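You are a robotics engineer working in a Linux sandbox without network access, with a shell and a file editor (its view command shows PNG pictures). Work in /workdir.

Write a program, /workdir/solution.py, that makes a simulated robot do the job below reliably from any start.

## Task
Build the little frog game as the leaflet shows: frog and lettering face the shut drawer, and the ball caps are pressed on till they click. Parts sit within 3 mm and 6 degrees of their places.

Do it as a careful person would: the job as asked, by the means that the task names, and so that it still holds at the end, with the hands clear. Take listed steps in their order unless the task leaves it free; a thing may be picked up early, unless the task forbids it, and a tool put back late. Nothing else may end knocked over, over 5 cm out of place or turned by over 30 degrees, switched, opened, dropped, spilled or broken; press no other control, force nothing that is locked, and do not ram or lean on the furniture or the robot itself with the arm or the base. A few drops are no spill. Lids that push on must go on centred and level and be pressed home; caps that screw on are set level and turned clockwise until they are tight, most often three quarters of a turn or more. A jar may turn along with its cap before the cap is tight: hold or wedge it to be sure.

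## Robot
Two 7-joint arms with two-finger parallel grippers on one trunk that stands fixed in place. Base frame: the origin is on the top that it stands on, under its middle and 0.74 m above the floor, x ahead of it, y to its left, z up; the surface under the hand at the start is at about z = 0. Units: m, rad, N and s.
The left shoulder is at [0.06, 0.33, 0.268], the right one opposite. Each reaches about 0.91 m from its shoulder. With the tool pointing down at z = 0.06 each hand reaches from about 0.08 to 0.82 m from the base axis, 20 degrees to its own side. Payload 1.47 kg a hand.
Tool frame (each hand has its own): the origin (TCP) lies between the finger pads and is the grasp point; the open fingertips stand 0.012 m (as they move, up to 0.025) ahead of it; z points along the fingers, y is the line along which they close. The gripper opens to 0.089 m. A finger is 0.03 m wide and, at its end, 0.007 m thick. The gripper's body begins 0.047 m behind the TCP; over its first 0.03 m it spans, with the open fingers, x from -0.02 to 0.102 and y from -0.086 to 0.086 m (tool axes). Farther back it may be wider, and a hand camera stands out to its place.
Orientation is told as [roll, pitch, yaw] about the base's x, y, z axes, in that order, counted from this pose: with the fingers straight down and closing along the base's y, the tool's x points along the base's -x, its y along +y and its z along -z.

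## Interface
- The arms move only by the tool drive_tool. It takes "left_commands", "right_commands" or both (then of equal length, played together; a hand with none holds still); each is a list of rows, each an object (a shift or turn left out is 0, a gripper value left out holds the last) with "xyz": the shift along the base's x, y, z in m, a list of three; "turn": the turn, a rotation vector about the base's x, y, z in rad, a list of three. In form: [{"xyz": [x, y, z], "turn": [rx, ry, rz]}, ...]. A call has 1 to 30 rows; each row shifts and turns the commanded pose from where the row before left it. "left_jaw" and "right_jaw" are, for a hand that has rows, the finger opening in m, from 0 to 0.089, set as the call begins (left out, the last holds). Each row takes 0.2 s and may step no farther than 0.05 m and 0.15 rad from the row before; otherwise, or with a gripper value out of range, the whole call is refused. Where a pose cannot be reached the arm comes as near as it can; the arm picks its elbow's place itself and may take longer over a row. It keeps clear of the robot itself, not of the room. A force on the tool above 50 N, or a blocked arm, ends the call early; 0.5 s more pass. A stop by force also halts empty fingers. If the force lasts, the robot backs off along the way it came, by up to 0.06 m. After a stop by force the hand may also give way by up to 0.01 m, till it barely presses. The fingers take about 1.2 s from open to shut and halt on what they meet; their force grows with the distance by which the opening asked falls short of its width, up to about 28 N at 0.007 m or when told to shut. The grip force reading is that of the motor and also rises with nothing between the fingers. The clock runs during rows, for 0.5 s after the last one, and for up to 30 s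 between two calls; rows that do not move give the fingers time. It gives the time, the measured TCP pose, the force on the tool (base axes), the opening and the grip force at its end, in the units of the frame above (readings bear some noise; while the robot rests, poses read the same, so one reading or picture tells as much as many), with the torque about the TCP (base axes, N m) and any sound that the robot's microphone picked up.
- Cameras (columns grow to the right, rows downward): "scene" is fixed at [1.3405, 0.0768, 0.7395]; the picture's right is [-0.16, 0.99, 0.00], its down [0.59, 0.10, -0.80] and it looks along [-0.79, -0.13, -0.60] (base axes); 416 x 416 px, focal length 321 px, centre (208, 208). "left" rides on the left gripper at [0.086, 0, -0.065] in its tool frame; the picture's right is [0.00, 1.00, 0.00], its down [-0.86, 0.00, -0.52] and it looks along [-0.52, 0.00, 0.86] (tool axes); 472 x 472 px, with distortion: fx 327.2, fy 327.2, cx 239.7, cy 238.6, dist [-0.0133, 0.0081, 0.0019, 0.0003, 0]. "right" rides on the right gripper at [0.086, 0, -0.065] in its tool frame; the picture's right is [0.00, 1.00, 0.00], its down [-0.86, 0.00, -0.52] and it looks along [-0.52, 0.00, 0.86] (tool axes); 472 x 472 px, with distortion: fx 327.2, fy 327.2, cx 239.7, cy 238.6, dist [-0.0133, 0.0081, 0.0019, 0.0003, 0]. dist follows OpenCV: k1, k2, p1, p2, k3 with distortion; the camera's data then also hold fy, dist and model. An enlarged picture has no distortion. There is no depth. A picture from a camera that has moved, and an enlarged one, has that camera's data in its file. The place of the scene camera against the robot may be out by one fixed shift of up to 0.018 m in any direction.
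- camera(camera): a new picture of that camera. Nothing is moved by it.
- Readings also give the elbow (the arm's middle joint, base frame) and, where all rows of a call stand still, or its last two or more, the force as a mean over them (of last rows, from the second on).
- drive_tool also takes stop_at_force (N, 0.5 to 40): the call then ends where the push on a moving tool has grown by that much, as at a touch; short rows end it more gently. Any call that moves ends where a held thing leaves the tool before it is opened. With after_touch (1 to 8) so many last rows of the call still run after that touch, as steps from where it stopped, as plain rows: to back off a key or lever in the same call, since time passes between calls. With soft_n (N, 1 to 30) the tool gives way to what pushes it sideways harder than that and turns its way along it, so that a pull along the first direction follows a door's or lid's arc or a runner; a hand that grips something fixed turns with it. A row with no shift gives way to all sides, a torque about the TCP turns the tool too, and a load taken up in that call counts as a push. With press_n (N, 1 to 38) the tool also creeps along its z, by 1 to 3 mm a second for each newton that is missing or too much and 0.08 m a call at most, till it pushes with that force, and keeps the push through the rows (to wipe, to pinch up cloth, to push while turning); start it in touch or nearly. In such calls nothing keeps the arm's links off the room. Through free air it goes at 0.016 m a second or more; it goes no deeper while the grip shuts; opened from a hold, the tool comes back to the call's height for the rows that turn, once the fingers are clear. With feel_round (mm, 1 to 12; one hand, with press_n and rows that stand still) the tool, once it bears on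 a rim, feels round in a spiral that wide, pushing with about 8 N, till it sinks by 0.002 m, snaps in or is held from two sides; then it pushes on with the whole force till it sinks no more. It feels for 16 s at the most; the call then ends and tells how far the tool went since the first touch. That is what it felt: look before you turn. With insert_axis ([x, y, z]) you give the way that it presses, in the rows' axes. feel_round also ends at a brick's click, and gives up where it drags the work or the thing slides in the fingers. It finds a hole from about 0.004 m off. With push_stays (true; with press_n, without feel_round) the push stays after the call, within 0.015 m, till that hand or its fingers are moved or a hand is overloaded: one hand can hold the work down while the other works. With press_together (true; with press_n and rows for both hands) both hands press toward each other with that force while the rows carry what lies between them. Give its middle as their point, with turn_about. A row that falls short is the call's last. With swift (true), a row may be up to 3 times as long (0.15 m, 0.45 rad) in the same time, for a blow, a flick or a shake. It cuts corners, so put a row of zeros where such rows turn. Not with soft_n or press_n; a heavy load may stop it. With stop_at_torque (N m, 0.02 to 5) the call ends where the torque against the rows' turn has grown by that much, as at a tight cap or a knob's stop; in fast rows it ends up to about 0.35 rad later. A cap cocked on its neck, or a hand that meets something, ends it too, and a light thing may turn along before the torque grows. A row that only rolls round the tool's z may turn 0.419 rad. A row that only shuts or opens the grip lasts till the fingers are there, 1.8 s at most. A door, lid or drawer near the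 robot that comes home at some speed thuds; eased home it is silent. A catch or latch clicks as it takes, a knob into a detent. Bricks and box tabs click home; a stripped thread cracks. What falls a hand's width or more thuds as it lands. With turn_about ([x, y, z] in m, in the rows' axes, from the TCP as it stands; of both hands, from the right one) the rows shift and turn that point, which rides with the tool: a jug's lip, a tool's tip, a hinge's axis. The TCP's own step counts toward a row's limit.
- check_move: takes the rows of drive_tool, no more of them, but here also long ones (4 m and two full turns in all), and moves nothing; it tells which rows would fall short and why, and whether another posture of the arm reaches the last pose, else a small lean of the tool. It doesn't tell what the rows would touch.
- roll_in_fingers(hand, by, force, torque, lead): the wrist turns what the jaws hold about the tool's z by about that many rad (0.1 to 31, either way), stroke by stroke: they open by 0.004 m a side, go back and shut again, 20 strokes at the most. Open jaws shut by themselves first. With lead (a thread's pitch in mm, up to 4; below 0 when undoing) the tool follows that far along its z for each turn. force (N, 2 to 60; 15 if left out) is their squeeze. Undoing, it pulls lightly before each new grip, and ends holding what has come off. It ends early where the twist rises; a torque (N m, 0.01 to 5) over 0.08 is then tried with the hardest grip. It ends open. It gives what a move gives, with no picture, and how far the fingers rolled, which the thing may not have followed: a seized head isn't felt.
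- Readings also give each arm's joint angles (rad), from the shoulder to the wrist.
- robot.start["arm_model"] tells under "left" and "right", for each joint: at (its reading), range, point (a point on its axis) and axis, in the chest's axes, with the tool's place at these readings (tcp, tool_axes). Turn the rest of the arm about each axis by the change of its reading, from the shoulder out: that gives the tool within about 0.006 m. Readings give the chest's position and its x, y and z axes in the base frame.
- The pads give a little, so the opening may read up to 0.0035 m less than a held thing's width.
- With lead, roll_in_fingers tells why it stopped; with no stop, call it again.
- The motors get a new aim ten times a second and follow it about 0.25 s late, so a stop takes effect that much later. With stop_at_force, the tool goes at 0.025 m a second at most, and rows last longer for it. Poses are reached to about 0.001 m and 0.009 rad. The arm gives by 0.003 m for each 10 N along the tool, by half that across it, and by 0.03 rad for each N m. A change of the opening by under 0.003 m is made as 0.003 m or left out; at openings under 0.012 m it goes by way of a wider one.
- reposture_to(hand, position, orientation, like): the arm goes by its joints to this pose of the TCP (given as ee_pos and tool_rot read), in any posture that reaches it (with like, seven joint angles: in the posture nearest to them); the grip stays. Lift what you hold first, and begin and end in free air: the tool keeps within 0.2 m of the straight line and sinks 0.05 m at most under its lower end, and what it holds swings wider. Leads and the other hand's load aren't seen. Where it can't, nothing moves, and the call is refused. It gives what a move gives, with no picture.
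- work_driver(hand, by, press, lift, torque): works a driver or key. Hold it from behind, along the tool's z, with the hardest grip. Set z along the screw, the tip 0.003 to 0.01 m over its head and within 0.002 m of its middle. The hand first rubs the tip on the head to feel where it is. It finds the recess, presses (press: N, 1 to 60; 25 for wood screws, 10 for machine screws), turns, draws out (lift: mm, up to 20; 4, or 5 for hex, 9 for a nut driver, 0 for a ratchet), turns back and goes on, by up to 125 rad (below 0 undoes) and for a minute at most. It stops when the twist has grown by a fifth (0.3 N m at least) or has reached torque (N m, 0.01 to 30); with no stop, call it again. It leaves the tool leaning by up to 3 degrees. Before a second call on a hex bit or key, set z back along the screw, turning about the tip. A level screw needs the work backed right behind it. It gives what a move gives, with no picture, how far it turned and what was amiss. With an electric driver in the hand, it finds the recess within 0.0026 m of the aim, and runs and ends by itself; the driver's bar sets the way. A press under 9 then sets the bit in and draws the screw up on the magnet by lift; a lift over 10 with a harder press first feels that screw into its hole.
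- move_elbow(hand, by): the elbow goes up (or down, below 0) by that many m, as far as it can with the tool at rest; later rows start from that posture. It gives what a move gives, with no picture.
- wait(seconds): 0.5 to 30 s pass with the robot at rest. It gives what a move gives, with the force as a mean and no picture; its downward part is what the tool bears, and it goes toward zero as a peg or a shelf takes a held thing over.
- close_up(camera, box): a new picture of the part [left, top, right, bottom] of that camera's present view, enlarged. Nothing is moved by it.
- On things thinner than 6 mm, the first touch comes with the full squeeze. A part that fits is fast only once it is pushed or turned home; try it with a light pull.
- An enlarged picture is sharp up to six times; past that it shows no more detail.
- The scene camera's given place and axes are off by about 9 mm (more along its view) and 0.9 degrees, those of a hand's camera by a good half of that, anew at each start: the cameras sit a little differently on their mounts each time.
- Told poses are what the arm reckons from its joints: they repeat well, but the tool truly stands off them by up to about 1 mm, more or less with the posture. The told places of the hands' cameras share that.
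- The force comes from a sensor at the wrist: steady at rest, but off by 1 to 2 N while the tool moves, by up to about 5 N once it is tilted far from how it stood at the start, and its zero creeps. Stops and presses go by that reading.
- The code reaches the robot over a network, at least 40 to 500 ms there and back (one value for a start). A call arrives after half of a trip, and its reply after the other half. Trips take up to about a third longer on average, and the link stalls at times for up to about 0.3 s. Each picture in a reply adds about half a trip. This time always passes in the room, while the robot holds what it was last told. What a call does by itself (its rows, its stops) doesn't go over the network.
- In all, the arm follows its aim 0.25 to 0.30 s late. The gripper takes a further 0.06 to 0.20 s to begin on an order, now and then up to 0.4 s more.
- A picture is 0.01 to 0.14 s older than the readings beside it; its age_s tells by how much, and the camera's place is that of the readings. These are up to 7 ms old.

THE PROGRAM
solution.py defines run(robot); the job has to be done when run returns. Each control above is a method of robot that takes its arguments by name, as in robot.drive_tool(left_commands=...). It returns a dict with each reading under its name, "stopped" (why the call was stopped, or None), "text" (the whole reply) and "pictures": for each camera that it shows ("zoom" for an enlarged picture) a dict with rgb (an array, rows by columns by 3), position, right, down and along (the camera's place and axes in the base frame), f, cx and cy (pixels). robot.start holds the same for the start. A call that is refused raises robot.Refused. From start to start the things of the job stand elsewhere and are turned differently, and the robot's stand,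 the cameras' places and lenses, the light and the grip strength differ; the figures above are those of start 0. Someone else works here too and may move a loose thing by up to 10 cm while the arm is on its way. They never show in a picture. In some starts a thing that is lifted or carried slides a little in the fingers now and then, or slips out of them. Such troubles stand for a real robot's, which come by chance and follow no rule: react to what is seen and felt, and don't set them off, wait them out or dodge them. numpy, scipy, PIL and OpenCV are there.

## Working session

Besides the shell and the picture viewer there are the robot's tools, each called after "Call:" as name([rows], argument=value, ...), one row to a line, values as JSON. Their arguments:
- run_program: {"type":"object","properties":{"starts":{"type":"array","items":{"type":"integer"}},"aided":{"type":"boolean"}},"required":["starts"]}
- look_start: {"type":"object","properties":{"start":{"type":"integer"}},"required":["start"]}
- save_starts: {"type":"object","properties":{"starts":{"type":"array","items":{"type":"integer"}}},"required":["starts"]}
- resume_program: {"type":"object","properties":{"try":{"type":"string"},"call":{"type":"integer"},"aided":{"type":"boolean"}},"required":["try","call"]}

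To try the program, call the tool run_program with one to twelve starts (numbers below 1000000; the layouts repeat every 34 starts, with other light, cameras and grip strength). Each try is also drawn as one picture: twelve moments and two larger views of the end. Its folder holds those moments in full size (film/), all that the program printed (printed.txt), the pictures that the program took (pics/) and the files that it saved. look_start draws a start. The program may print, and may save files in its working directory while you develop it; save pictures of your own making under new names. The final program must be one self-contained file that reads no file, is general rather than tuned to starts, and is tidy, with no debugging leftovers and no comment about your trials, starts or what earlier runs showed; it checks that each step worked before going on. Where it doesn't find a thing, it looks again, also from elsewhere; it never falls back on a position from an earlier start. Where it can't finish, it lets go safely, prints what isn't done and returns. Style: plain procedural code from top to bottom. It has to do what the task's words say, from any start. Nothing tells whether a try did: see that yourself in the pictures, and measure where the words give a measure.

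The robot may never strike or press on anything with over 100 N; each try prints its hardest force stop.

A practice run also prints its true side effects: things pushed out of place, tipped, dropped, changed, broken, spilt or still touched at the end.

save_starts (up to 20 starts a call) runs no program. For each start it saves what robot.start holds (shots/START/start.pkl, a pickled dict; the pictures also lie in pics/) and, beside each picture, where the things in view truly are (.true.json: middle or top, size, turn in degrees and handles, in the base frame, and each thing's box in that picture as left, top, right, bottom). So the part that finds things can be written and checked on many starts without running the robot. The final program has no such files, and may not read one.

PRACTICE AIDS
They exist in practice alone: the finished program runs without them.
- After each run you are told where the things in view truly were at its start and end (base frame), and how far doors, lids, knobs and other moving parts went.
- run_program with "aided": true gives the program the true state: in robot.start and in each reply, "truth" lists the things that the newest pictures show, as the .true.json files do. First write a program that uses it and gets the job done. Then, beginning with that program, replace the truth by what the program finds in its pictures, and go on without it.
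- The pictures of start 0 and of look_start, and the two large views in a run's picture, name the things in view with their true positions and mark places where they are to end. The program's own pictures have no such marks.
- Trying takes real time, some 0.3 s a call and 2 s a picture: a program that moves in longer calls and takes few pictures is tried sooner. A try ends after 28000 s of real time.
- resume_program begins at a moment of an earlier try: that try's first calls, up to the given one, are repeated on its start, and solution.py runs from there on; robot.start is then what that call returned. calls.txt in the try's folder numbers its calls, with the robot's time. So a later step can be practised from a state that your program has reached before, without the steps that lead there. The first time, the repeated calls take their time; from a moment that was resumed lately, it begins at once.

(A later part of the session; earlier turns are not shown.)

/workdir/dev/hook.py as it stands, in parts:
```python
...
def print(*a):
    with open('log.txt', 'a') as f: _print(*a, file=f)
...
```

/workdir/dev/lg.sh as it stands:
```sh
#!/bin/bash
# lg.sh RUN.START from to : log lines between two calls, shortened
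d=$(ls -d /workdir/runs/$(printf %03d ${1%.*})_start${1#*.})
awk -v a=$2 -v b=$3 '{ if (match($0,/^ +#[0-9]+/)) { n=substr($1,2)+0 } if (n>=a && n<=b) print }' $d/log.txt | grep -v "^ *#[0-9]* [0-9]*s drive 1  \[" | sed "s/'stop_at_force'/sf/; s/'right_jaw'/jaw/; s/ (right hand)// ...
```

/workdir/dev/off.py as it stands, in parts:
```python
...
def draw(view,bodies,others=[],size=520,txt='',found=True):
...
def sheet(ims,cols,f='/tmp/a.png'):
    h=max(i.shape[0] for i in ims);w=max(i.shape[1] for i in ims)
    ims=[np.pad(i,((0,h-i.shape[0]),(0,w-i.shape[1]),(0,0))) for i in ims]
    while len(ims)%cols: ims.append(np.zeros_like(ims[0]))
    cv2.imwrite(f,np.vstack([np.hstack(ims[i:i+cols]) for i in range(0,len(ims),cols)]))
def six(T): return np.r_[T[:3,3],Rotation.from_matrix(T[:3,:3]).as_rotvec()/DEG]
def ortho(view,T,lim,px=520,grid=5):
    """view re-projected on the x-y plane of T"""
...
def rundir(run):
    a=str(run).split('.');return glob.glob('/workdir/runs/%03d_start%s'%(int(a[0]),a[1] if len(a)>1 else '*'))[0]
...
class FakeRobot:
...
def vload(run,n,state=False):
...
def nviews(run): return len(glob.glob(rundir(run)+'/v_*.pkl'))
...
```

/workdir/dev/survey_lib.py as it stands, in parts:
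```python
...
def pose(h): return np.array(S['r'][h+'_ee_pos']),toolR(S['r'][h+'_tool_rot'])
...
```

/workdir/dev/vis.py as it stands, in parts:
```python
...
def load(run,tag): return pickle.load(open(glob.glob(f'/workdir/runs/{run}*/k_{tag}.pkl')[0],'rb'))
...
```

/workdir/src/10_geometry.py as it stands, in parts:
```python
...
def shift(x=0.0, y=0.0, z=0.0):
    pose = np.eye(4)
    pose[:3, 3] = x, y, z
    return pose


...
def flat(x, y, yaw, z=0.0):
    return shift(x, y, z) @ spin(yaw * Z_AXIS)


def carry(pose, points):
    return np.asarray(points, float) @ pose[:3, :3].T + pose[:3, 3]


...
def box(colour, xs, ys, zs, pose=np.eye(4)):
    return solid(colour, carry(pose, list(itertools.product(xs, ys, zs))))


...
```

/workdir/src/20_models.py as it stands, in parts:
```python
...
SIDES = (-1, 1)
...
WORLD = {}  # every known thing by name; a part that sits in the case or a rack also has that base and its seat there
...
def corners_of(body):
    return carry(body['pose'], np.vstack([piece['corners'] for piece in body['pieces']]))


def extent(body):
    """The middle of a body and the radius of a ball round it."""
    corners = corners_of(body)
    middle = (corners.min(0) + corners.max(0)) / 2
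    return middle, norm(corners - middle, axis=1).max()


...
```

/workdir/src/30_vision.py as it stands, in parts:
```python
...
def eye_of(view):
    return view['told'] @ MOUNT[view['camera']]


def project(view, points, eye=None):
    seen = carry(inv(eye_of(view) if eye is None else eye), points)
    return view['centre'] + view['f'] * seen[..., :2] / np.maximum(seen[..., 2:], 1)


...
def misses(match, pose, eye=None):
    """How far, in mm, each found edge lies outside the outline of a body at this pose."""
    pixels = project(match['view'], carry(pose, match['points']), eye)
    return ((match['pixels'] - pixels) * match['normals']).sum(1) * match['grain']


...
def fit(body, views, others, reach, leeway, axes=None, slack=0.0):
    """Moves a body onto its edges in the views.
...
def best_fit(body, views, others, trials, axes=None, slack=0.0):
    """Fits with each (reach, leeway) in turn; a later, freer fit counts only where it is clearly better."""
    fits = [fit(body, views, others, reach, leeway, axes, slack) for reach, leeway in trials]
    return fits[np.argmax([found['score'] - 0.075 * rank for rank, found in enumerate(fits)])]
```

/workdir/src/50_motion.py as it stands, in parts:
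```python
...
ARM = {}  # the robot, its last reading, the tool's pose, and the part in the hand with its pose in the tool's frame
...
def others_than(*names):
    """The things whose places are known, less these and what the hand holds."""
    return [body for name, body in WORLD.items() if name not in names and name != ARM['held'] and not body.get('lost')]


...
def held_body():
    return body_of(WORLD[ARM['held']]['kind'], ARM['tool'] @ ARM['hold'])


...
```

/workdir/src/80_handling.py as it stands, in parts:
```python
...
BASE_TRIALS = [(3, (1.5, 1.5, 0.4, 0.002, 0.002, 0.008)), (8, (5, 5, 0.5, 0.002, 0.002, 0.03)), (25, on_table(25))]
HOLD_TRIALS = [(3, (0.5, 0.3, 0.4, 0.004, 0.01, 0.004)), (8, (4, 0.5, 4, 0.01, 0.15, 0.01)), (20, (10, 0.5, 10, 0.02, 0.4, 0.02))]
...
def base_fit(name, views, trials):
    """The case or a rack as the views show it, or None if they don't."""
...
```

View /tmp/a.png

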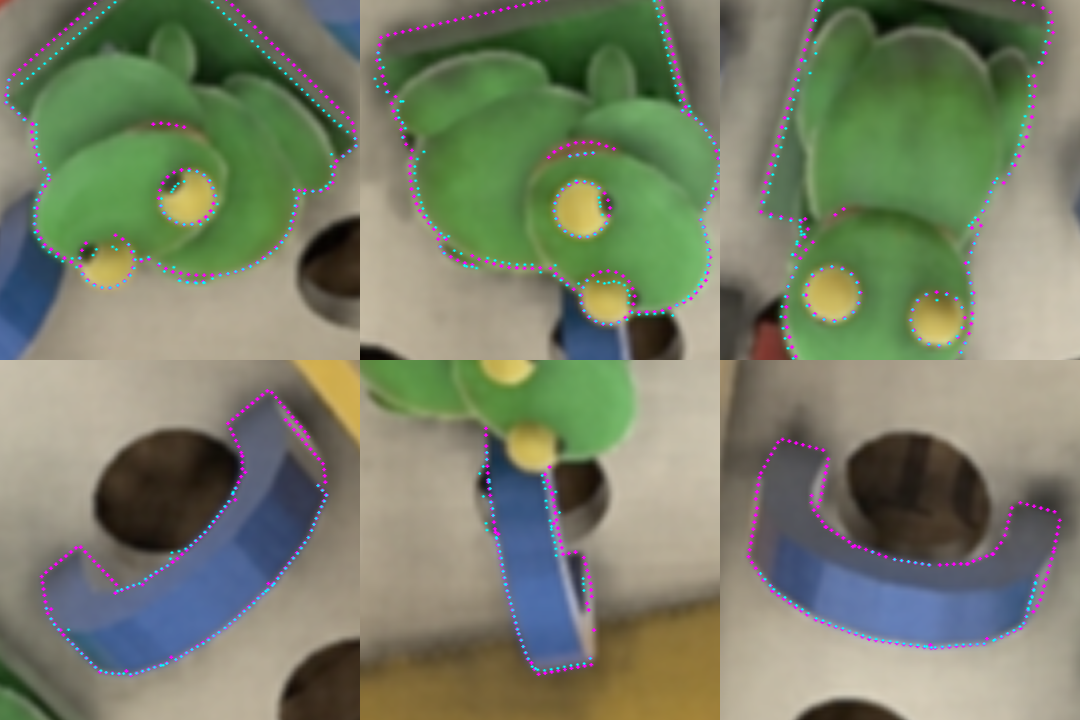

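```bash
cd /workdir; dev/lg.sh 33.7 172 300 "view\|move_\|refit case right" | cut -c1-130 | head -130
```

```text
 * refit case scene 0.95 270 [0.4 -0. 0. 0. -0. -0. ]
 * hold 2 0.73 [-4.1 0.4 -0.9 -0.2 -8.3 -0.1]
 #174 449s drive 30 [379.4 -58.1 243.3] F [0. -0.5 -0.3] w 11.9 j [0.5 1.5] 
 #176 455s drive 3 {sf: 10} [379.8 -58.4 134.9] F [0.2 -0.2 -0.2] w 11.9 j [0.5 1.7] 
 * refit case scene 0.95 267 [0.6 -0.3 0. 0. -0. -0. ]
 * hold 2 0.87 [9.9 -0.4 3. -0.3 -1. -0.3]
 * refit case scene 0.95 270 [0.6 -0.2 0. 0. -0. -0. ]
 * hold 2 0.85 [0. -0.1 0.2 0.1 -0.1 0.2]
 #182 461s drive 12 {sf: 5} [373.8 -49.4 126.5] F [0.3 -0.4 0.6] w 11.9 j [0.6 1.7] stopped in row 8: FORCE
 * follow [0.8 -2.5 12. -0. -0.1 0.2]
 #184 464s drive 1 {sf: 20} [371.9 -52.2 137.2] F [0.2 -0.5 -0.3] w 11.9 j [0.6 1.7] 
 * refit case scene 0.95 268 [0.3 -0.4 0. 0. -0. -0. ]
 * hold 2 0.86 [0. -0.1 0.1 0.1 -0.1 0.2]
 #187 467s drive 12 {sf: 5} [374.9 -50.5 127.3] F [0. -0.4 0.7] w 11.9 j [0.6 1.8] stopped in row 8: FORCE
 * follow [-0.2 -2.9 12.9 -0.2 0.3 -0.5]
 #189 470s drive 1 {sf: 20} [372. -51.2 136.4] F [0.1 -0.2 -0.3] w 11.9 j [0.6 1.7] 
 * refit case scene 0.95 267 [0.6 -0.2 0. 0. -0. -0. ]
 * hold 2 0.83 [0.1 0. 0.1 0.1 -0.2 0.1]
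 #192 473s drive 12 {sf: 5} [372.8 -49.2 126.7] F [0.2 0. 0.5] w 11.9 j [0.6 1.8] stopped in row 8: FORCE
 * follow [-0.1 -1.9 12.1 0. 0.2 -0.1]
 #194 476s drive 1 {sf: 20} [371.9 -52.5 136.9] F [0.2 -0.4 -0.3] w 11.9 j [0.6 1.7] 
 * refit case scene 0.96 268 [0.5 -0.3 0. 0. -0. -0. ]
 * hold 2 0.88 [0.1 -0. -0.1 0.1 -0.1 0.1]
 #197 479s drive 12 {sf: 5} [372.7 -49.4 126.8] F [0. -0.5 0.6] w 11.9 j [0.6 1.8] stopped in row 8: FORCE
 * follow [1. -3.2 12.3 -0. 0.1 -0.2]
 #199 482s drive 1 {sf: 20} [372.2 -51.9 135.8] F [0.2 -0.2 -0.3] w 11.9 j [0.6 1.7] 
 * refit case scene 0.95 267 [0.4 -0.4 0. 0. -0. -0. ]
 * hold 2 0.85 [0. -0. -0. 0.1 -0.1 0.2]
 #202 485s drive 12 {sf: 5} [374.5 -48.5 127.1] F [0.1 -0.4 0.5] w 11.9 j [0.6 1.8] stopped in row 8: FORCE
 * follow [0.3 -2.8 12.7 -0.1 -0. 0.3]
 #204 488s drive 1 {sf: 20} [370.9 -51.5 136.5] F [0.2 -0.3 -0.3] w 11.9 j [0.6 1.7] 
 #205 492s drive 18 [371.9 -51.7 240.9] F [0.2 -0.2 -0.2] w 11.9 j [0.3 -0.3] 
 #206 495s drive 1 {sf: 10} [370.7 -51.4 201.2] F [0.2 -0.1 -0.1] w 11.9 j [0.3 -0.3] 
 * hold 2 0.88 [-6.1 -0.2 -1.3 0.1 9.8 0.3]
 #209 499s drive 12 [378.8 -52.3 235.5] F [0.2 -0.1 0. ] w 11.9 j [0.2 -1.7] 
 #210 504s drive 3 {sf: 10} [379.8 -56. 135. ] F [0.2 -0.1 -0.2] w 11.9 j [0.2 -1.7] 
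 * refit case scene 0.95 268 [0.5 -0.1 0. 0. -0. 0. ]
 * hold 2 0.75 [-2.3 0.5 -0.6 -0. -9.7 -0.2]
 #213 513s drive 30 [376.9 -55.2 244.8] F [0.3 -0.2 -0.1] w 11.9 j [0.5 1.6] 
 #215 519s drive 3 {sf: 10} [377.2 -56.8 134.5] F [0.2 -0.2 -0.1] w 11.9 j [0.6 1.7] 
 * refit case scene 0.96 267 [0.9 -0.4 0. 0. -0. -0. ]
 * hold 2 0.82 [8.8 -0.4 2.4 -0.2 -0.6 -0.4]
 #218 523s drive 13 {sf: 5} [374.1 -49.1 126.9] F [0. -0.3 0.7] w 11.9 j [0.6 1.8] stopped in row 8: FORCE
 * follow [-0.2 -2.9 12.9 0.2 0.1 0.1]
 #220 525s drive 1 {sf: 20} [371.5 -51.1 136.2] F [0.4 -0.2 -0.3] w 11.9 j [0.6 1.8] 
 * refit case scene 0.95 278 [0.8 -0.2 0. 0. -0. -0. ]
 * hold 2 0.83 [0.1 -0.1 0.1 0. -0.1 0.1]
 #223 529s drive 12 {sf: 5} [370.7 -49.8 126.7] F [0. -0.3 0.7] w 11.9 j [0.6 1.8] stopped in row 7: FORCE
 * follow [0.2 -2. 12.8 -0.4 -0.1 -0. ]
 #225 531s drive 1 {sf: 20} [371.7 -51. 136.1] F [0.3 -0.3 -0.3] w 11.9 j [0.6 1.8] 
 * refit case scene 0.95 267 [0.5 -0.3 0. 0. -0. -0. ]
 * hold 2 0.83 [0. -0. 0.1 0.1 -0.1 0.2]
 #228 535s drive 12 {sf: 5} [375.9 -48.5 127.3] F [0.1 -0.5 0.6] w 11.9 j [0.6 1.8] stopped in row 8: FORCE
 * follow [0.4 -3.1 13.4 0. -0.2 -0.1]
 #230 537s drive 1 {sf: 20} [371.4 -50.4 136. ] F [0.3 -0.3 -0.2] w 11.9 j [0.6 1.8] 
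 * refit case scene 0.95 255 [0.6 -0.2 0. 0. -0. -0. ]
 * hold 2 0.85 [0. 0.1 -0. -0. -0.1 -0. ]
 #233 541s drive 12 {sf: 5} [373.2 -46.7 127.3] F [0.2 -0.6 0.7] w 11.9 j [0.6 1.8] stopped in row 8: FORCE
 * follow [0.1 -2.4 13.4 -0. 0.2 -0.2]
 #235 543s drive 1 {sf: 20} [371.4 -51. 136. ] F [0.5 -0.3 -0.4] w 11.9 j [0.6 1.7] 
 * refit case scene 0.95 255 [0.7 -0.2 0. 0. -0. -0. ]
 * hold 2 0.85 [0. -0.1 0. 0.1 -0.1 0.2]
 #238 547s drive 12 {sf: 5} [373.7 -51.6 127.3] F [0.2 -0.5 0.6] w 11.9 j [0.6 1.8] stopped in row 7: FORCE
 * follow [-0.3 -2.9 13.5 -0.3 0.1 0.3]
 #240 549s drive 1 {sf: 20} [371.3 -51.5 135.2] F [0.2 -0.3 -0.5] w 11.9 j [0.6 1.8] 
 * TROUBLE the bridge 2 would not go in
 #241 550s drive 2 {jaw: 0.0} [371.3 -51.5 135.3] F [0.2 -0.4 -0.4] w 11.9 j [0.6 1.8] 
 #243 556s drive 19 [371.4 -51.3 241.7] F [0.2 -0.1 -0.4] w 11.9 j [0.3 -0.3] 
 #244 559s drive 1 {sf: 10} [370.4 -51.7 200.3] F [0.2 -0.2 -0.2] w 11.9 j [0.3 -0.3] 
 * hold 2 0.85 [-7. -0.2 -1.3 0.1 10.4 0.2]
 #247 567s drive 30 [299.4 229.1 162.1] F [0.4 -0.3 -0.2] w 11.9 j [0.6 -1.8] 
 #248 570s drive 10 [229.1 303.3 149.5] F [0.5 -0.3 -0.2] w 11.9 j [0.7 -2.4] 
 #250 574s drive 2 {sf: 10} [229.4 301.4 100.8] F [0.4 -0.2 -0.2] w 11.9 j [0.2 -2.5] 
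 * refit peg rack right 0.94 73 [-4.3 -0.8 -0.2 0. 0. -0.1]
 * refit peg rack scene 0.95 143 [2.3 -1. -0. 0. 0. 0. ]
 * hold 2 0.88 [-0.6 0.1 1.4 0.1 0.1 0.1]
 #253 578s drive 15 {sf: 5} [232.6 299.3 81.8] F [0.2 -0.6 0.5] w 11.9 j [0.2 -2.5] stopped in row 13: FORCE
 * follow [1.2 0. 9.7 0. -0.1 0.1]
 #255 581s drive 2 {sf: 20} [232.4 298.4 102.1] F [0.3 -0.3 -0.5] w 11.9 j [0.3 -2.5] 
 #256 588s drive 30 [228.5 281.9 332.2] F [0.2 -0.2 -0.3] w 11.9 j [-0.2 0.3] 
 #257 590s drive 2 [228.1 282.2 331.7] F [0.3 -0.2 -0.3] w 11.9 j [-0.2 0.5] 
 #258 600s drive 6 {sf: 10} [233.2 295. 101.8] F [0.3 -0.4 -0.2] w 11.9 j [-0.2 0.4] 
 * refit peg rack right 0.93 70 [-0.1 0.8 -0.3 -0. 0. 0.1]
 * refit peg rack scene 0.94 146 [2.4 -1.8 -0. 0. 0. -0. ]
 * hold 2 0.82 [-0.6 0.1 0.2 0. 0. -0. ]
 #261 604s drive 15 {sf: 5} [232.7 299. 81.7] F [0.3 -0.4 0.5] w 11.9 j [-0.2 0.4] stopped in row 13: FORCE
 * follow [-2.2 -2.6 9.5 -0.2 -0.1 -0.1]
 #263 607s drive 2 {sf: 20} [233.6 295.2 102.7] F [0.4 -0.2 -0.4] w 11.9 j [-0.2 0.4] 
 #264 611s drive 30 [233.1 296.4 281.4] F [0.4 -0.3 -0.2] w 11.9 j [0.1 -0.9] 
 #266 613s drive 14 {sf: 10} [233.1 296.3 281.4] F [0.5 -0.2 -0.2] w 11.9 j [0.1 -0.9] 
 #267 615s drive 14 [233.1 296.3 281.4] F [0.4 -0.3 -0.2] w 11.9 j [0.1 -0.9] 
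 #268 616s drive 14 {sf: 10} [233.1 296.3 281.4] F [0.4 -0.3 -0.2] w 11.9 j [0.1 -0.9] 
 #269 617s drive 14 [233.1 296.3 281.4] F [0.4 -0.3 -0.2] w 11.9 j [0.1 -0.9] 
 #270 618s drive 14 {sf: 10} [233.1 296.3 281.4] F [0.4 -0.2 -0.1] w 11.9 j [0.1 -0.9] 
 * TROUBLE the hand did not arrive
 #271 619s drive 2 {jaw: 0.0} [233.1 296.3 281.4] F [0.4 -0.2 -0.3] w 11.9 j [0.1 -0.9] 
 #273 625s drive 21 [609.5 -270.2 191.4] F [0.2 -0.2 -0.3] w 11.9 j [-0.6 -0.1] 
 #275 631s drive 3 {sf: 10} [610.3 -270.1 101.9] F [0.3 -0.3 -0.2] w 11.9 j [-0.5 -0.2] 
 #277 636s drive 30 {sf: 3} [611. -269.6 65.7] F [0.4 -0.2 0.5] w 11.9 j [-0.2 -0.1] stopped in row 17: FORCE
 #278 638s drive 2 {jaw: 0.0259} [611. -269.6 65.6] F [0.2 -0.3 0.1] w 25.6 j [-0.2 -0.1] 
 #280 642s drive 4 {sf: 15} [610.3 -269.7 120.5] F [0.2 -0.2 -0.2] w 25.6 j [-0.2 -0.1] 
 * AGAIN bridge 2
=== STATE again280 call 280
 #281 645s drive 11 {jaw: 0.089} [664.4 -341.9 310.1] F [0.3 -0.2 0. ] w 88.6 j [-0.4 0.8] 
 #284 649s drive 9 {jaw: 0.089} [562.1 -336.7 310. ] F [0.2 -0.1 0.1] w 88.6 j [-0.5 1.9] 
 #286 654s drive 17 {jaw: 0.089} [684.4 -243. 310. ] F [0.3 -0.2 0. ] w 88.6 j [-0.2 -0.1] 
 #288 658s drive 17 {jaw: 0.089} [539.4 -182.1 310.1] F [0.3 -0.2 0. ] w 88.6 j [0.1 -1.9] 
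 * AGAIN examined [595. -255. 6.] 0.86 0.83
 * AGAIN found bridge 2 [610.5 -270.2 9.3 0.3 0.3 -173.7] moved [0.3 -1.3]
 * grasp bridge 2 -0.0 [-0. 0. 55.9 0. 180. 0. ] 26
 #291 669s drive 17 {jaw: 0.026} [610. -270.9 227.3] F [0.3 -0.3 0. ] w 26.3 j [-0.1 -0. ] 
 #292 673s drive 3 {sf: 10, jaw: 0.026} [609.9 -270.6 135. ] F [0.2 -0.2 0.1] w 26.3 j [-0.2 -0. ] 
 * confirm bridge 2 0.93 0.96 [0. 0.6 0. 0. 0. -0.2]
 #294 677s drive 3 {sf: 5} [610.8 -268.9 66.1] F [0.2 -0.2 0.1] w 26.3 j [-0.1 -0.1] 
 #295 679s drive 2 {jaw: 0.0} [611. -268.9 66.3] F [0.4 -0.4 0.1] w 11.9 j [-0.1 -0.1] 
 #297 682s drive 1 {sf: 15} [610.1 -268.7 91.1] F [0.3 -0.4 -0.4] w 11.9 j [-0.2 -0.1] 
 #298 689s drive 30 [388. -59.4 236.8] F [0.3 -0.3 -0.4] w 11.9 j [0.2 -1.6] 
 #300 695s drive 3 {sf: 10} [377.9 -55.4 135.9] F [0.2 -0.2 -0.2] w 11.9 j [0.2 -1.7] 
```

```bash
cd /workdir; dev/lg.sh 33.7 140 180 "move_\|refit case" | cut -c1-130; dev/lg.sh 33.7 205 217 | grep view
```

```text
 #140 377s drive 16 [377.5 -55.2 235. ] F [0. -0.3 -0.3] w 11.9 j [0.2 -1.7] 
 #141 382s drive 3 {sf: 10} [376.9 -53.7 136. ] F [0.2 -0.2 -0.2] w 11.9 j [0.2 -1.7] 
 #142 view 44 right
 #143 view 45 scene
 * hold 2 0.74 [-2.4 -0.6 -0.7 -0.4 -7.9 -0.6]
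 #144 385s drive 2 [374.9 -51.7 135.5] F [0.2 0. -0.3] w 11.9 j [0.2 -1.8] 
 #145 view 46 right
 #146 view 47 scene
 * hold 2 0.71 [-0.2 -0.1 0.2 -0.1 0.2 -0.1]
 #147 389s drive 12 {sf: 5} [375.8 -51.3 120.1] F [0.2 -0.6 0.5] w 11.9 j [0.2 -1.8] stopped in row 10: FORCE
 * follow [-0.7 0.6 6.5 0.1 0.1 0.1]
 #149 392s drive 2 {sf: 20} [375.6 -51.4 136.6] F [0.1 -0.2 -0.4] w 11.9 j [0.2 -1.8] 
 #150 399s drive 30 [381.4 -57.2 241.5] F [0. -0.3 -0.2] w 11.9 j [0.5 1.5] 
 #153 406s drive 3 {sf: 10} [379.1 -58. 135.2] F [-0.1 -0.3 -0.2] w 11.9 j [0.5 1.7] 
 #154 view 48 right
 #155 view 49 scene
 * hold 2 0.87 [5.3 -0.4 2.9 -0.5 3.7 -0.3]
 #157 view 50 right
 #158 view 51 scene
 * hold 2 0.9 [10.2 0.5 8.7 0.6 -15. 0.1]
 #159 412s drive 3 [369.5 -43.2 143.6] F [0.1 -0.4 -0.3] w 11.9 j [0.6 2. ] 
 #160 413s drive 1 {sf: 10} [367.4 -47. 142. ] F [0.2 -0.4 -0.2] w 11.9 j [0.6 2. ] 
 #161 view 52 right
 #162 view 53 scene
 * hold 2 0.84 [0.2 0. -0.1 0.1 0.1 -0.1]
 #163 417s drive 12 {sf: 5} [368.6 -43.9 128.8] F [-0.1 -0.5 0.5] w 11.9 j [0.6 2. ] stopped in row 10: FORCE
 * follow [0.6 -1.9 8.2 0.2 0.2 -0.2]
 #165 420s drive 1 {sf: 20} [367.7 -47. 142.5] F [0.3 -0.3 -0.1] w 11.9 j [0.6 2. ] 
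 #166 425s drive 20 [367.6 -46.5 252.1] F [0. -0.1 -0.3] w 11.9 j [0.3 -0.3] 
 #167 427s drive 1 {sf: 10} [367.3 -47.1 211. ] F [0. -0.2 -0.2] w 11.9 j [0.3 -0.2] 
 #168 view 54 right
 #169 view 55 scene
 * hold 2 0.85 [-13.6 -0.8 -7.3 -0.3 18.9 0.4]
 * hold wide 0.85 [-13.6 -0.8 -7.3 -0.3 18.9 0.4]
 #170 435s drive 12 [379.7 -52.9 235.5] F [0.1 -0.2 -0.3] w 11.9 j [0.2 -1.7] 
 #171 440s drive 3 {sf: 10} [379.2 -55.9 134.8] F [0.1 -0.3 -0.2] w 11.9 j [0.2 -1.6] 
 #172 view 56 right
 #173 view 57 scene
 * hold 2 0.73 [-4.1 0.4 -0.9 -0.2 -8.3 -0.1]
 #174 449s drive 30 [379.4 -58.1 243.3] F [0. -0.5 -0.3] w 11.9 j [0.5 1.5] 
 #176 455s drive 3 {sf: 10} [379.8 -58.4 134.9] F [0.2 -0.2 -0.2] w 11.9 j [0.5 1.7] 
 #177 view 58 right
 #178 view 59 scene
 * hold 2 0.87 [9.9 -0.4 3. -0.3 -1. -0.3]
 #180 view 60 right
 #207 view 70 right
 #208 view 71 scene
 #211 view 72 right
 #212 view 73 scene
 #216 view 74 right
 #217 view 75 scene
```

```bash
cd /workdir; dev/lg.sh 33.7 128 140 "move_\|refit case" | cut -c1-130; cat dev/views.py | head -30; python dev/views.py 33.7 4 400m 44 45 48 49 70 71 72 73
```

```text
 #128 347s drive 11 {sf: 5} [474.3 -150.6 114.1] F [0.5 -0.6 2.2] w 11.9 j [0.1 -2. ] stopped in row 11: FORCE
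 * follow [0. -0.2 -0.6 0.4 -0.2 0. ]
 #129 348s drive 2 {jaw: 0.02} [474.5 -150. 114.2] F [0. -0.3 0. ] w 19.4 j [0.1 -2. ] 
 #131 352s drive 4 {sf: 15} [473.7 -150.5 169.1] F [-0.1 -0.3 0. ] w 19.4 j [0.1 -2. ] 
 #132 view 42 right
 * seat bridge 1 1 0.7 107 [-1.4 -0.7 -0. -0. -0. 0.1]
=== STATE bridge2 call 132
 * grasp bridge 2 -0.0 [-0. 0. 55.9 0. 180. 0. ] 26
 #133 360s drive 16 {jaw: 0.026} [228.8 300.7 240.4] F [0.2 -0.5 0. ] w 25.6 j [0.2 0.6] 
 #134 364s drive 3 {sf: 10, jaw: 0.026} [229.6 300. 141.1] F [0.1 -0.4 0. ] w 25.6 j [0.2 0.6] 
 #135 view 43 right
 * refit peg rack right 0.82 116 [0.1 0.8 -0.5 -0. 0. -0.1]
 * confirm bridge 2 0.96 [-0.7 0.1 -0.1 -0. -0. -0.1]
 #136 368s drive 3 {sf: 5} [229. 302.1 71.5] F [0. -0.3 0.3] w 25.6 j [0.2 0.6] 
 #137 370s drive 2 {jaw: 0.0} [229. 302. 71.] F [0.2 -0.3 0.2] w 11.9 j [0.2 0.6] 
 #139 373s drive 1 {sf: 15} [229. 302.1 97. ] F [0.1 -0.2 -0.5] w 11.9 j [0.2 0.6] 
 #140 377s drive 16 [377.5 -55.2 235. ] F [0. -0.3 -0.3] w 11.9 j [0.2 -1.7] 
exec(open('/workdir/dev/off.py').read())
# views.py RUN cols size n n n ... (a-b ranges) : saved views with the world model of that moment drawn if size ends in m
run=sys.argv[1];cols=int(sys.argv[2]);model=sys.argv[3].endswith('m');size=int(sys.argv[3].rstrip('m'));ns=[]
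for a in sys.argv[4:]: ns+=list(range(int(a.split('-')[0]),int(a.split('-')[-1])+1))
ims=[]
for n in ns:
    v=vload(run,n,True);bs=[]
    if model:
        bs=[b for k,b in WORLD.items() if k!=ARM['held'] and k!='robot']
        if ARM['held']: bs.append(dict(WORLD[ARM['held']],pose=ARM['tool']@ARM['hold']))
    ims.append(draw(v,bs,size=size,txt='%d #%d'%(n,v['d']['call'])))
sheet(ims,cols)
```

View /tmp/a.png

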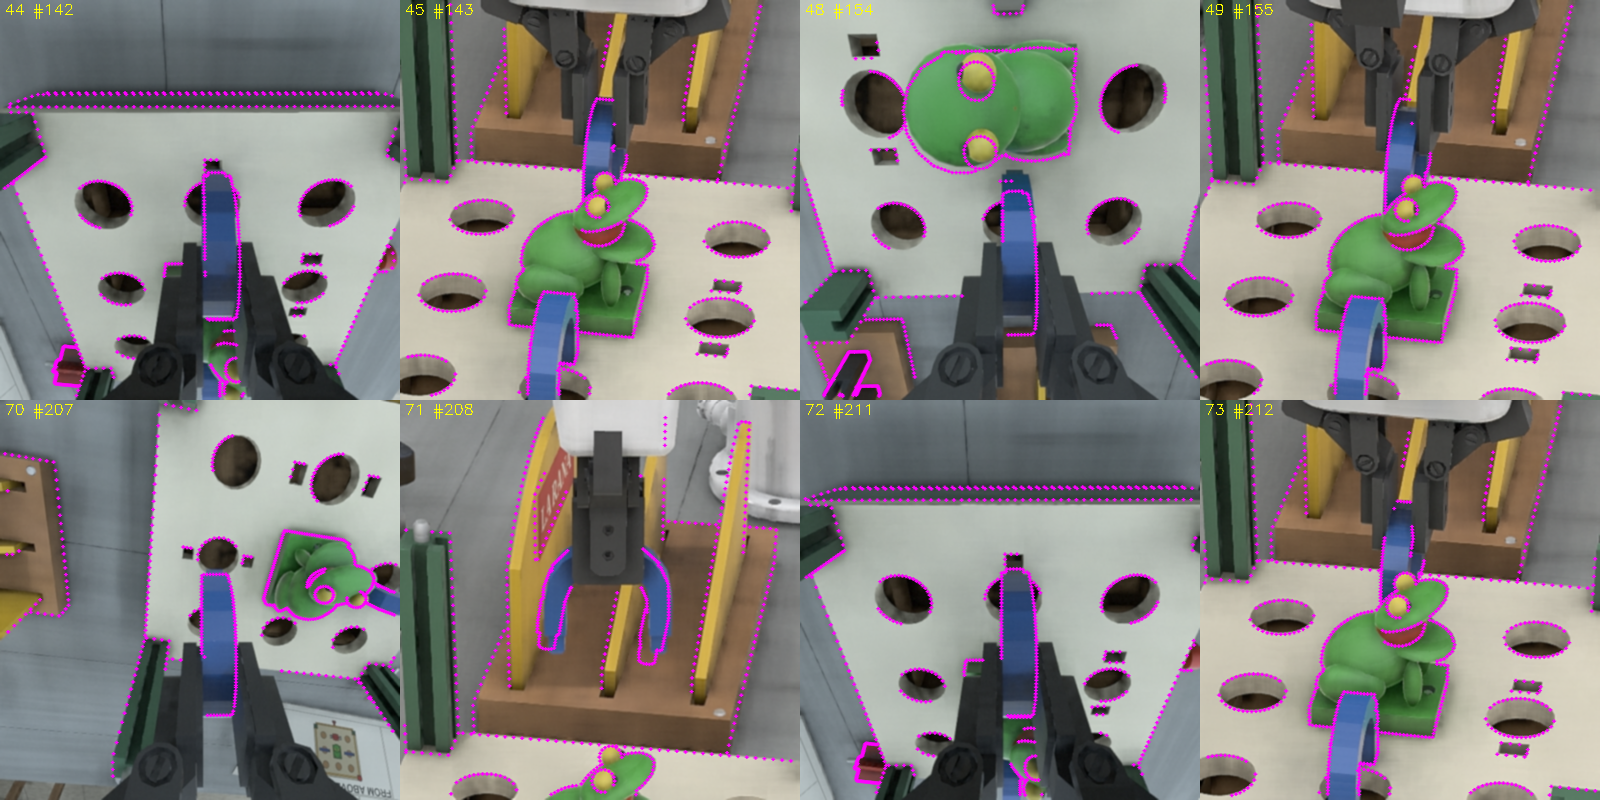

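```bash
cd /workdir; cat > /tmp/x.py <<'E'
exec(open('dev/off.py').read())
ARM['start']=FakeRobot(7).start
trace=lambda *a:None
h0=vload('33.7',44,True)['d']['hold']
for a in (44,48,56,58,72,74):
    vs=[vload('33.7',a+1,True),vload('33.7',a,True)][::-1];vload('33.7',a+1,True);ARM['hold']=h0
    part,tool=held_body(),ARM['tool'];mid=extent(part)[0]
    f=base_fit('case',[vs[1]],[(4,(3,3,.01,1e-4,1e-4,1e-4))]);sc=vs[1]
    sc['centre']=sc['centre']+project(sc,carry(f['pose']@inv(WORLD['case']['pose']),mid))-project(sc,mid)
    vs=[dict(v,screens=v['screens'][:-1]) for v in vs]
    print(a,[(round(b['score'],2),six(inv(tool)@b['pose']@inv(part['pose'])@tool).round(1).tolist()) for b in [fit(part,vs,others_than(),*t,tool,.15) for t in HOLD_TRIALS]])
ims=[]
for n in range(150,200):
    try: v=vload('33.7',n,True)
    except Exception: break
    if v['camera']!='right' or v['f']>400: continue
    for r in ('peg rack','board rack'):
        p=project(v,corners_of(WORLD[r]))
        if p.min()>0 and p.max()<v['size']: print(n,r,eye_of(v)[:3,3]-WORLD[r]['pose'][:3,3])
E
python /tmp/x.py; dev/lg.sh 33.7 249 262 | grep view; ls runs/033_start7/v_* | wc -l
```

```text
44 [(np.float64(0.63), [0.0, -1.0, 0.1, -0.3, 0.1, -0.0]), (np.float64(0.75), [-2.6, -0.6, -0.7, -0.4, -7.5, -0.7]), (np.float64(0.71), [2.3, -1.1, 0.5, -1.4, -13.4, -0.6])]
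48 [(np.float64(0.73), [0.7, -1.0, 0.4, -0.4, -0.1, -0.1]), (np.float64(0.88), [6.9, -1.2, 2.2, -0.9, -8.4, -0.6]), (np.float64(0.87), [6.9, -1.2, 2.2, -1.2, -8.5, -0.9])]
56 [(np.float64(0.6), [-0.1, -1.0, 0.0, -0.2, 0.1, -0.0]), (np.float64(0.72), [-2.2, -0.6, -0.5, -0.4, -7.4, -0.6]), (np.float64(0.74), [4.7, -1.0, 0.8, -1.1, -15.9, -0.6])]
58 [(np.float64(0.67), [0.5, -1.0, 0.4, -0.3, -0.1, -0.0]), (np.float64(0.87), [8.3, -1.2, 2.0, -0.8, -10.0, -0.5]), (np.float64(0.86), [7.4, -1.2, 2.1, -1.2, -8.9, -1.0])]
72 [(np.float64(0.59), [-0.3, -1.0, -0.1, -0.2, 0.2, -0.0]), (np.float64(0.76), [-1.0, -0.7, -0.6, -0.4, -8.8, -0.5]), (np.float64(0.74), [-0.0, -1.0, -0.4, -1.0, -10.2, -0.5])]
74 [(np.float64(0.69), [0.4, -1.0, 0.2, -0.3, -0.1, -0.0]), (np.float64(0.82), [8.0, -1.2, 1.9, -0.5, -9.7, -0.4]), (np.float64(0.83), [6.1, -1.0, 1.9, -1.0, -7.6, -1.2])]
 #251 view 86 right
 #252 view 87 scene
 #259 view 88 right
 #260 view 89 scene
157
```

```bash
cd /workdir; cat > /tmp/x.py <<'E'
exec(open('dev/off.py').read())
ARM['start']=FakeRobot(7).start
trace=lambda *a:None
h0=vload('33.7',44,True)['d']['hold'];ims=[]
def crop(v,b,z):
    im=draw(v,[b],others_than(),int(z));p=(project(v,extent(b)[0])*z/v['size']).astype(int)
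    return np.pad(im,((300,300),(300,300),(0,0)))[p[1]:p[1]+600,p[0]+150:p[0]+450]
for a in (58,70):
    vs=[vload('33.7',a+1,True),vload('33.7',a,True)][::-1];vload('33.7',a+1,True);ARM['hold']=h0
    part,tool=held_body(),ARM['tool'];mid=extent(part)[0]
    vs=[dict(v,screens=v['screens'][:-1]) for v in vs]
    for t in HOLD_TRIALS[:2 if a==58 else 1]:
        b=fit(part,vs,others_than(),*t,tool,.15);print(b['score'],six(inv(tool)@b['pose']@inv(part['pose'])@tool))
        ims+=[crop(vs[0],b,1400),crop(vs[1],b,1400 if a==58 else 700)]
sheet(ims,6)
E
python /tmp/x.py
```

```text
0.7697368421052632 [ 0.13 -1.    0.15 -0.39 -0.06 -0.18]
0.8561643835616438 [ 5.94 -1.27  1.36 -0.87 -7.13 -0.6 ]
0.8790322580645161 [ 1.89 -1.06 -0.21 -0.25 -0.06 -0.06]
```

View /tmp/a.png

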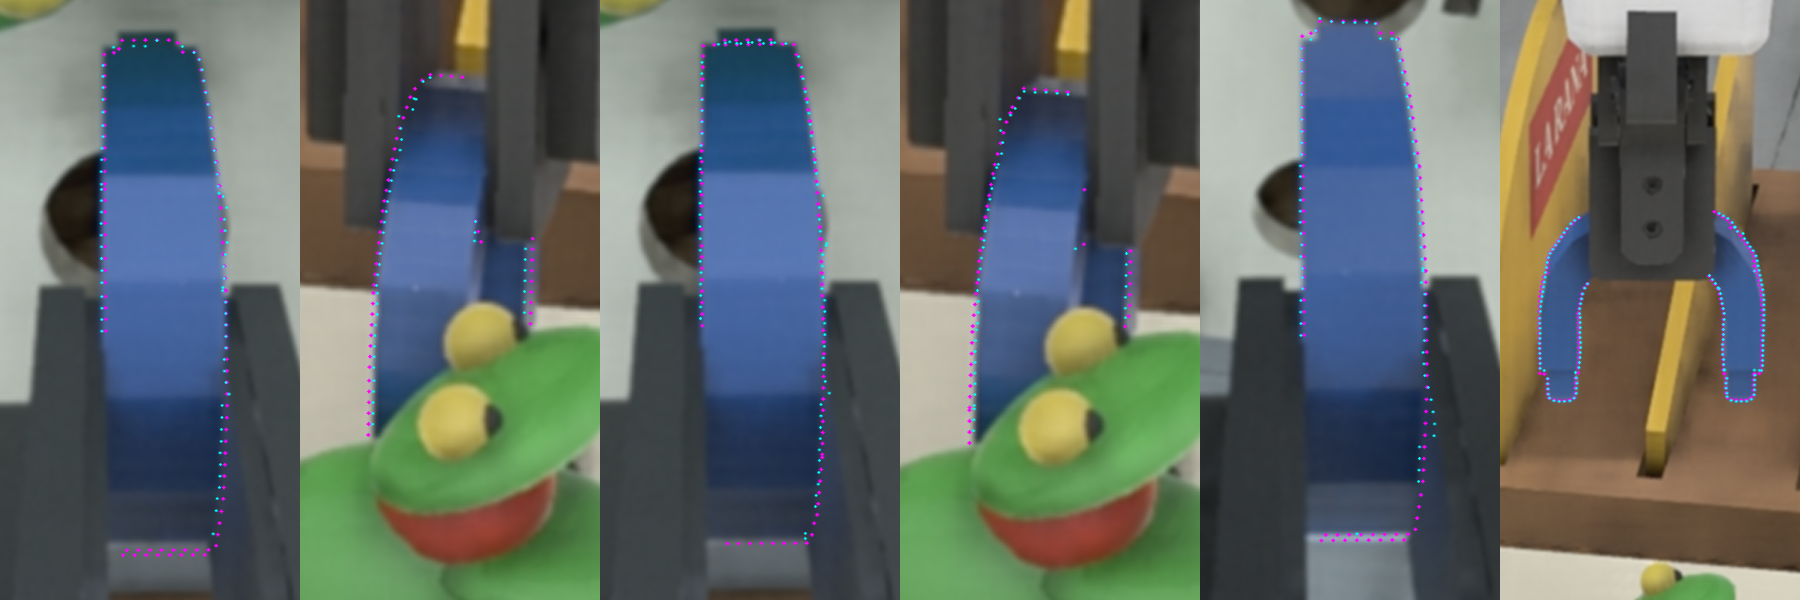

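```bash
cd /workdir; cat > /tmp/x.py <<'E'
exec(open('dev/off.py').read())
ARM['start']=FakeRobot(7).start
ims=[]
for run in ('33.3','33.7'):
  best={}
  for n in range(60,nviews(run)):
    v=vload(run,n,True)
    if v['camera']!='right' or ARM['held'] or any(b.get('base') in('peg rack','board rack') for b in WORLD.values()): continue
    for r in ('peg rack','board rack'):
        p=project(v,corners_of(WORLD[r]));e=eye_of(v)[:3,3]-WORLD[r]['pose'][:3,3]
        if p.min()>0 and p.max()<v['size']:
            w=e[2]/norm(e)**2
            if w>best.get(r,(0,))[0]: best[r]=w,n
  print(best)
  for r,(w,n) in best.items():
    v=vload(run,n,True);b=best_fit(WORLD[r],[v],others_than(r),BASE_TRIALS[:2]);print(b['score'])
    ims.append(ortho(v,b['pose']@shift(z=15 if r[0]=='p' else 22),(-130,130,-45,45) if r[0]=='p' else (-130,130,-75,75),1040,10))
sheet(ims[:2],1)
E
python /tmp/x.py
```

```text
{'peg rack': (np.float64(0.0014739609913334362), 188), 'board rack': (np.float64(0.0013301163123144526), 178)}
0.9375
0.9263157894736842
{}
```

View /tmp/a.png

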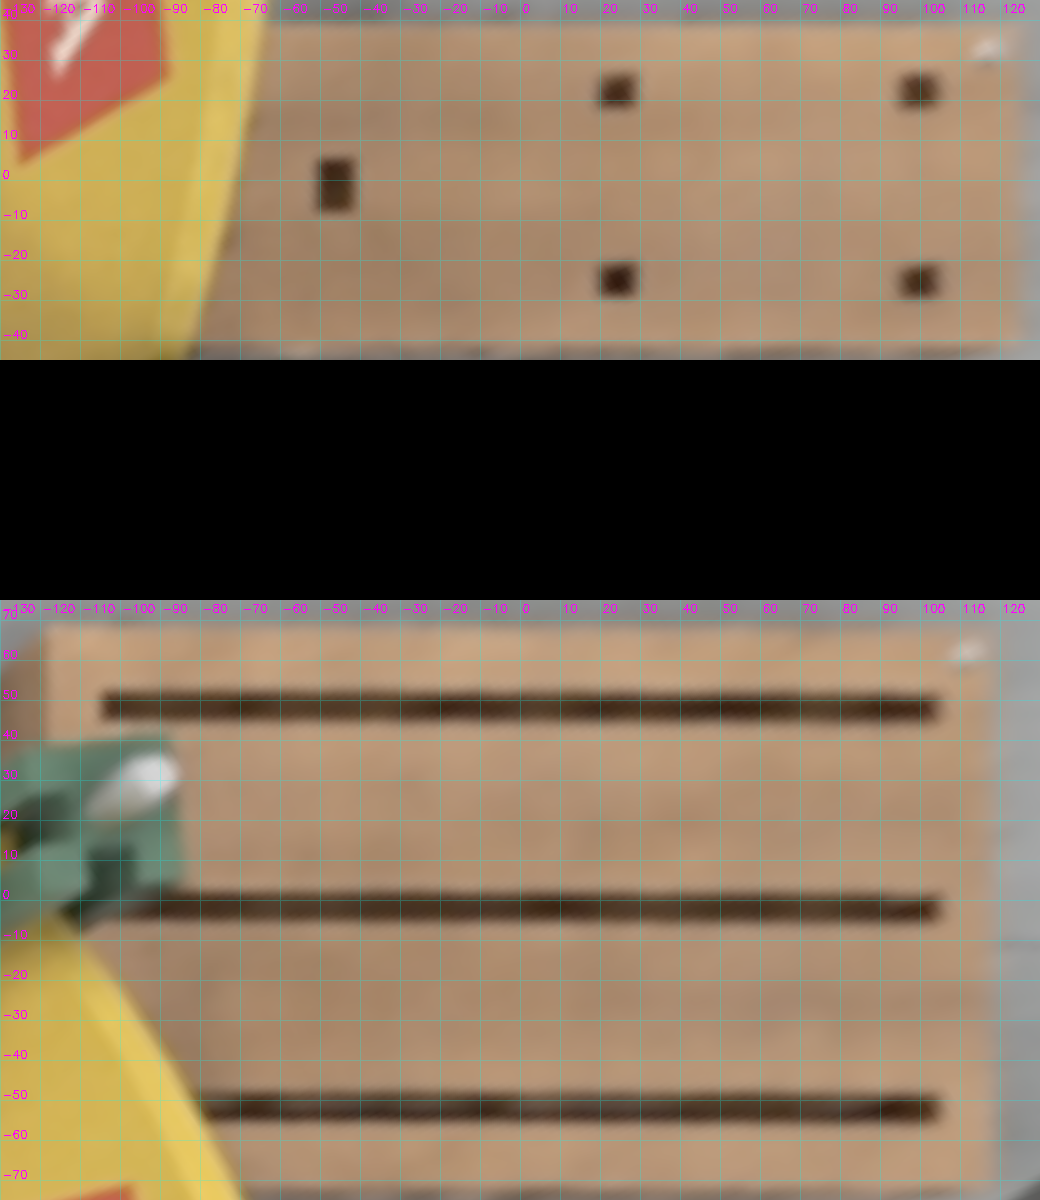

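```bash
cd /workdir; cat > /tmp/x.py <<'E'
exec(open('dev/off.py').read())
ARM['start']=FakeRobot(7).start
def peg_rack(a,b,h,x0=0,y0=0):
    so=[(x,0,4.6,6.6) for x in(-97.5,-47.5)]+[(x,s*23.5,4.6,4.2) for x in(22.5,97.5) for s in SIDES]
    return [box('wood',(x0-a,x0+a),(y0-b,y0+b),(0,h))]+[box('hole',(x-w,x+w),(y-d,y+d),(h,h+.02)) for x,y,w,d in so]
def board_rack(a,b,h,x0=0,y0=0):
    return [box('wood',(x0-a,x0+a),(y0-b,y0+b),(0,h))]+[box('hole',(-104.5,104.5),(y-3.6,y+3.6),(h,h+.02)) for y in(-50,0,50)]
for r,make,p0 in(('peg rack',peg_rack,[125,40,16]),('board rack',board_rack,[119,70,22])):
  sets=[]
  for run in ('33.3','27.9','27.4','27.12'):
    c=[]
    for n in range(40,nviews(run)):
        d=pickle.load(open(rundir(run)+f'/v_{n:03d}.pkl','rb'))
        if d['view']['camera']!='right' or d['held'] or any(b.get('base')==r for b in d['world'].values()): continue
        v=vload(run,n,True);p=project(v,corners_of(WORLD[r]));e=eye_of(v)[:3,3]-WORLD[r]['pose'][:3,3]
        if (p.min(1)>0).sum()>=6 and (p.max(1)<v['size']).sum()>=6 and e[2]/norm(e)>.5 and all(norm(e-x[1])>60 for x in c): c.append((n,e))
    if len(c)<2: continue
    print(r,run,[x[0] for x in c]);vs=[vload(run,x[0],True) for x in c[:6]];oth=others_than(r);pose=WORLD[r]['pose'];p=np.array(p0+[0,0],float)
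    for it in range(4):
        b=fit(dict(kind=r,pose=pose,pieces=make(*p)),vs,oth,4,(3,3,.01,1e-4,1e-4,.01),None,.3);pose=b['pose']
        def res(q):
            o=[]
            for m in b['matches']:
                P=m['points'].copy();out=(abs(abs(P[:,0]-p[3])-p[0])<.01)|(abs(abs(P[:,1]-p[4])-p[1])<.01)
                P[out,0]=(P[out,0]-p[3])*q[0]/p[0]+q[3];P[out,1]=(P[out,1]-p[4])*q[1]/p[1]+q[4];P[:,2]*=q[2]/p[2]
                o.append(misses(dict(m,points=P),pose@flat(q[5],q[6],q[7]/100)))
            return np.r_[np.concatenate(o),.3*(q[:5]-p)]
        q=optimize.least_squares(res,np.r_[p,0,0,0],loss='cauchy',f_scale=.5).x;p=q[:5];pose=pose@flat(q[5],q[6],q[7]/100)
    print('  ',p,b['score'])
E
timeout 550 python /tmp/x.py
```

```text
peg rack 33.3 [80, 93, 129, 133, 137, 141, 174, 178, 188]
   [123.75  40.11  16.81  -1.26  -0.12] 0.9375
peg rack 27.9 [57, 63]Traceback (most recent call last):
  File "/tmp/x.py", line 28, in <module>
    q=optimize.least_squares(res,np.r_[p,0,0,0],loss='cauchy',f_scale=.5).x;p=q[:5];pose=pose@flat(q[5],q[6],q[7]/100)
      ~~~~~~~~~~~~~~~~~~~~~~^^^^^^^^^^^^^^^^^^^^^^^^^^^^^^^^^^^^^^^^^^^^^
    return func(*args, **kwargs)
    vector_fun = VectorFunction(
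        fun_wrapped,
    ...<6 lines>...
        workers=workers
    )
    self._update_fun()
    ~~~~~~~~~~~~~~~~^^
    self.f = self.fun_wrapped(xp_copy(self.x))
             ~~~~~~~~~~~~~~~~^^^^^^^^^^^^^^^^^
    return np.atleast_1d(self.fun(x))
                         ~~~~~~~~^^^
    return self.f(x, *self.args, **self.kwargs)
           ~~~~~~^^^^^^^^^^^^^^^^^^^^^^^^^^^^^^
  File "/tmp/x.py", line 27, in res
    return np.r_[np.concatenate(o),.3*(q[:5]-p)]
                 ~~~~~~~~~~~~~~^^^
ValueError: need at least one array to concatenate
```

```bash
cd /workdir; sed -i "s/    for it in range(4):/    for it in range(4):\n      try:/; s/^        b=fit(dict(kind=r/        b=fit(dict(kind=r/" /tmp/x.py; python - <<'E'
s=open('/tmp/x.py').read()
s=s.replace("    print('  ',p,b['score'])","      except ValueError: pass\n    print('  ',p,b['score'])").replace("('33.3','27.9','27.4','27.12')","('33.3','27.4','27.12','27.3','27.5','27.7')").replace("c[:6]","c[:9]")
open('/tmp/x.py','w').write(s)
E
timeout 570 python /tmp/x.py
```

```text
peg rack 33.3 [80, 93, 129, 133, 137, 141, 174, 178, 188]
   [123.89  39.9   16.99  -1.1   -0.12] 0.936986301369863
peg rack 27.4 [59, 120]
   [126.04  40.02  16.88  -3.46   0.06] 0.9481132075471698
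peg rack 27.12 [55, 64]
   [125.01  40.02  16.82  -2.61  -0.15] 0.9477124183006536
peg rack 27.3 [60, 64, 71]
   [125.  40.  16.   0.   0.] 0.0
board rack 33.3 [93, 133, 141, 152, 174, 178, 188]
   [119.11  70.22  22.3   -0.44  -0.29] 0.9516509433962265
board rack 27.3 [64, 71, 87]
   [120.19  70.72  21.75  -1.61  -1.01] 0.9491978609625669
```

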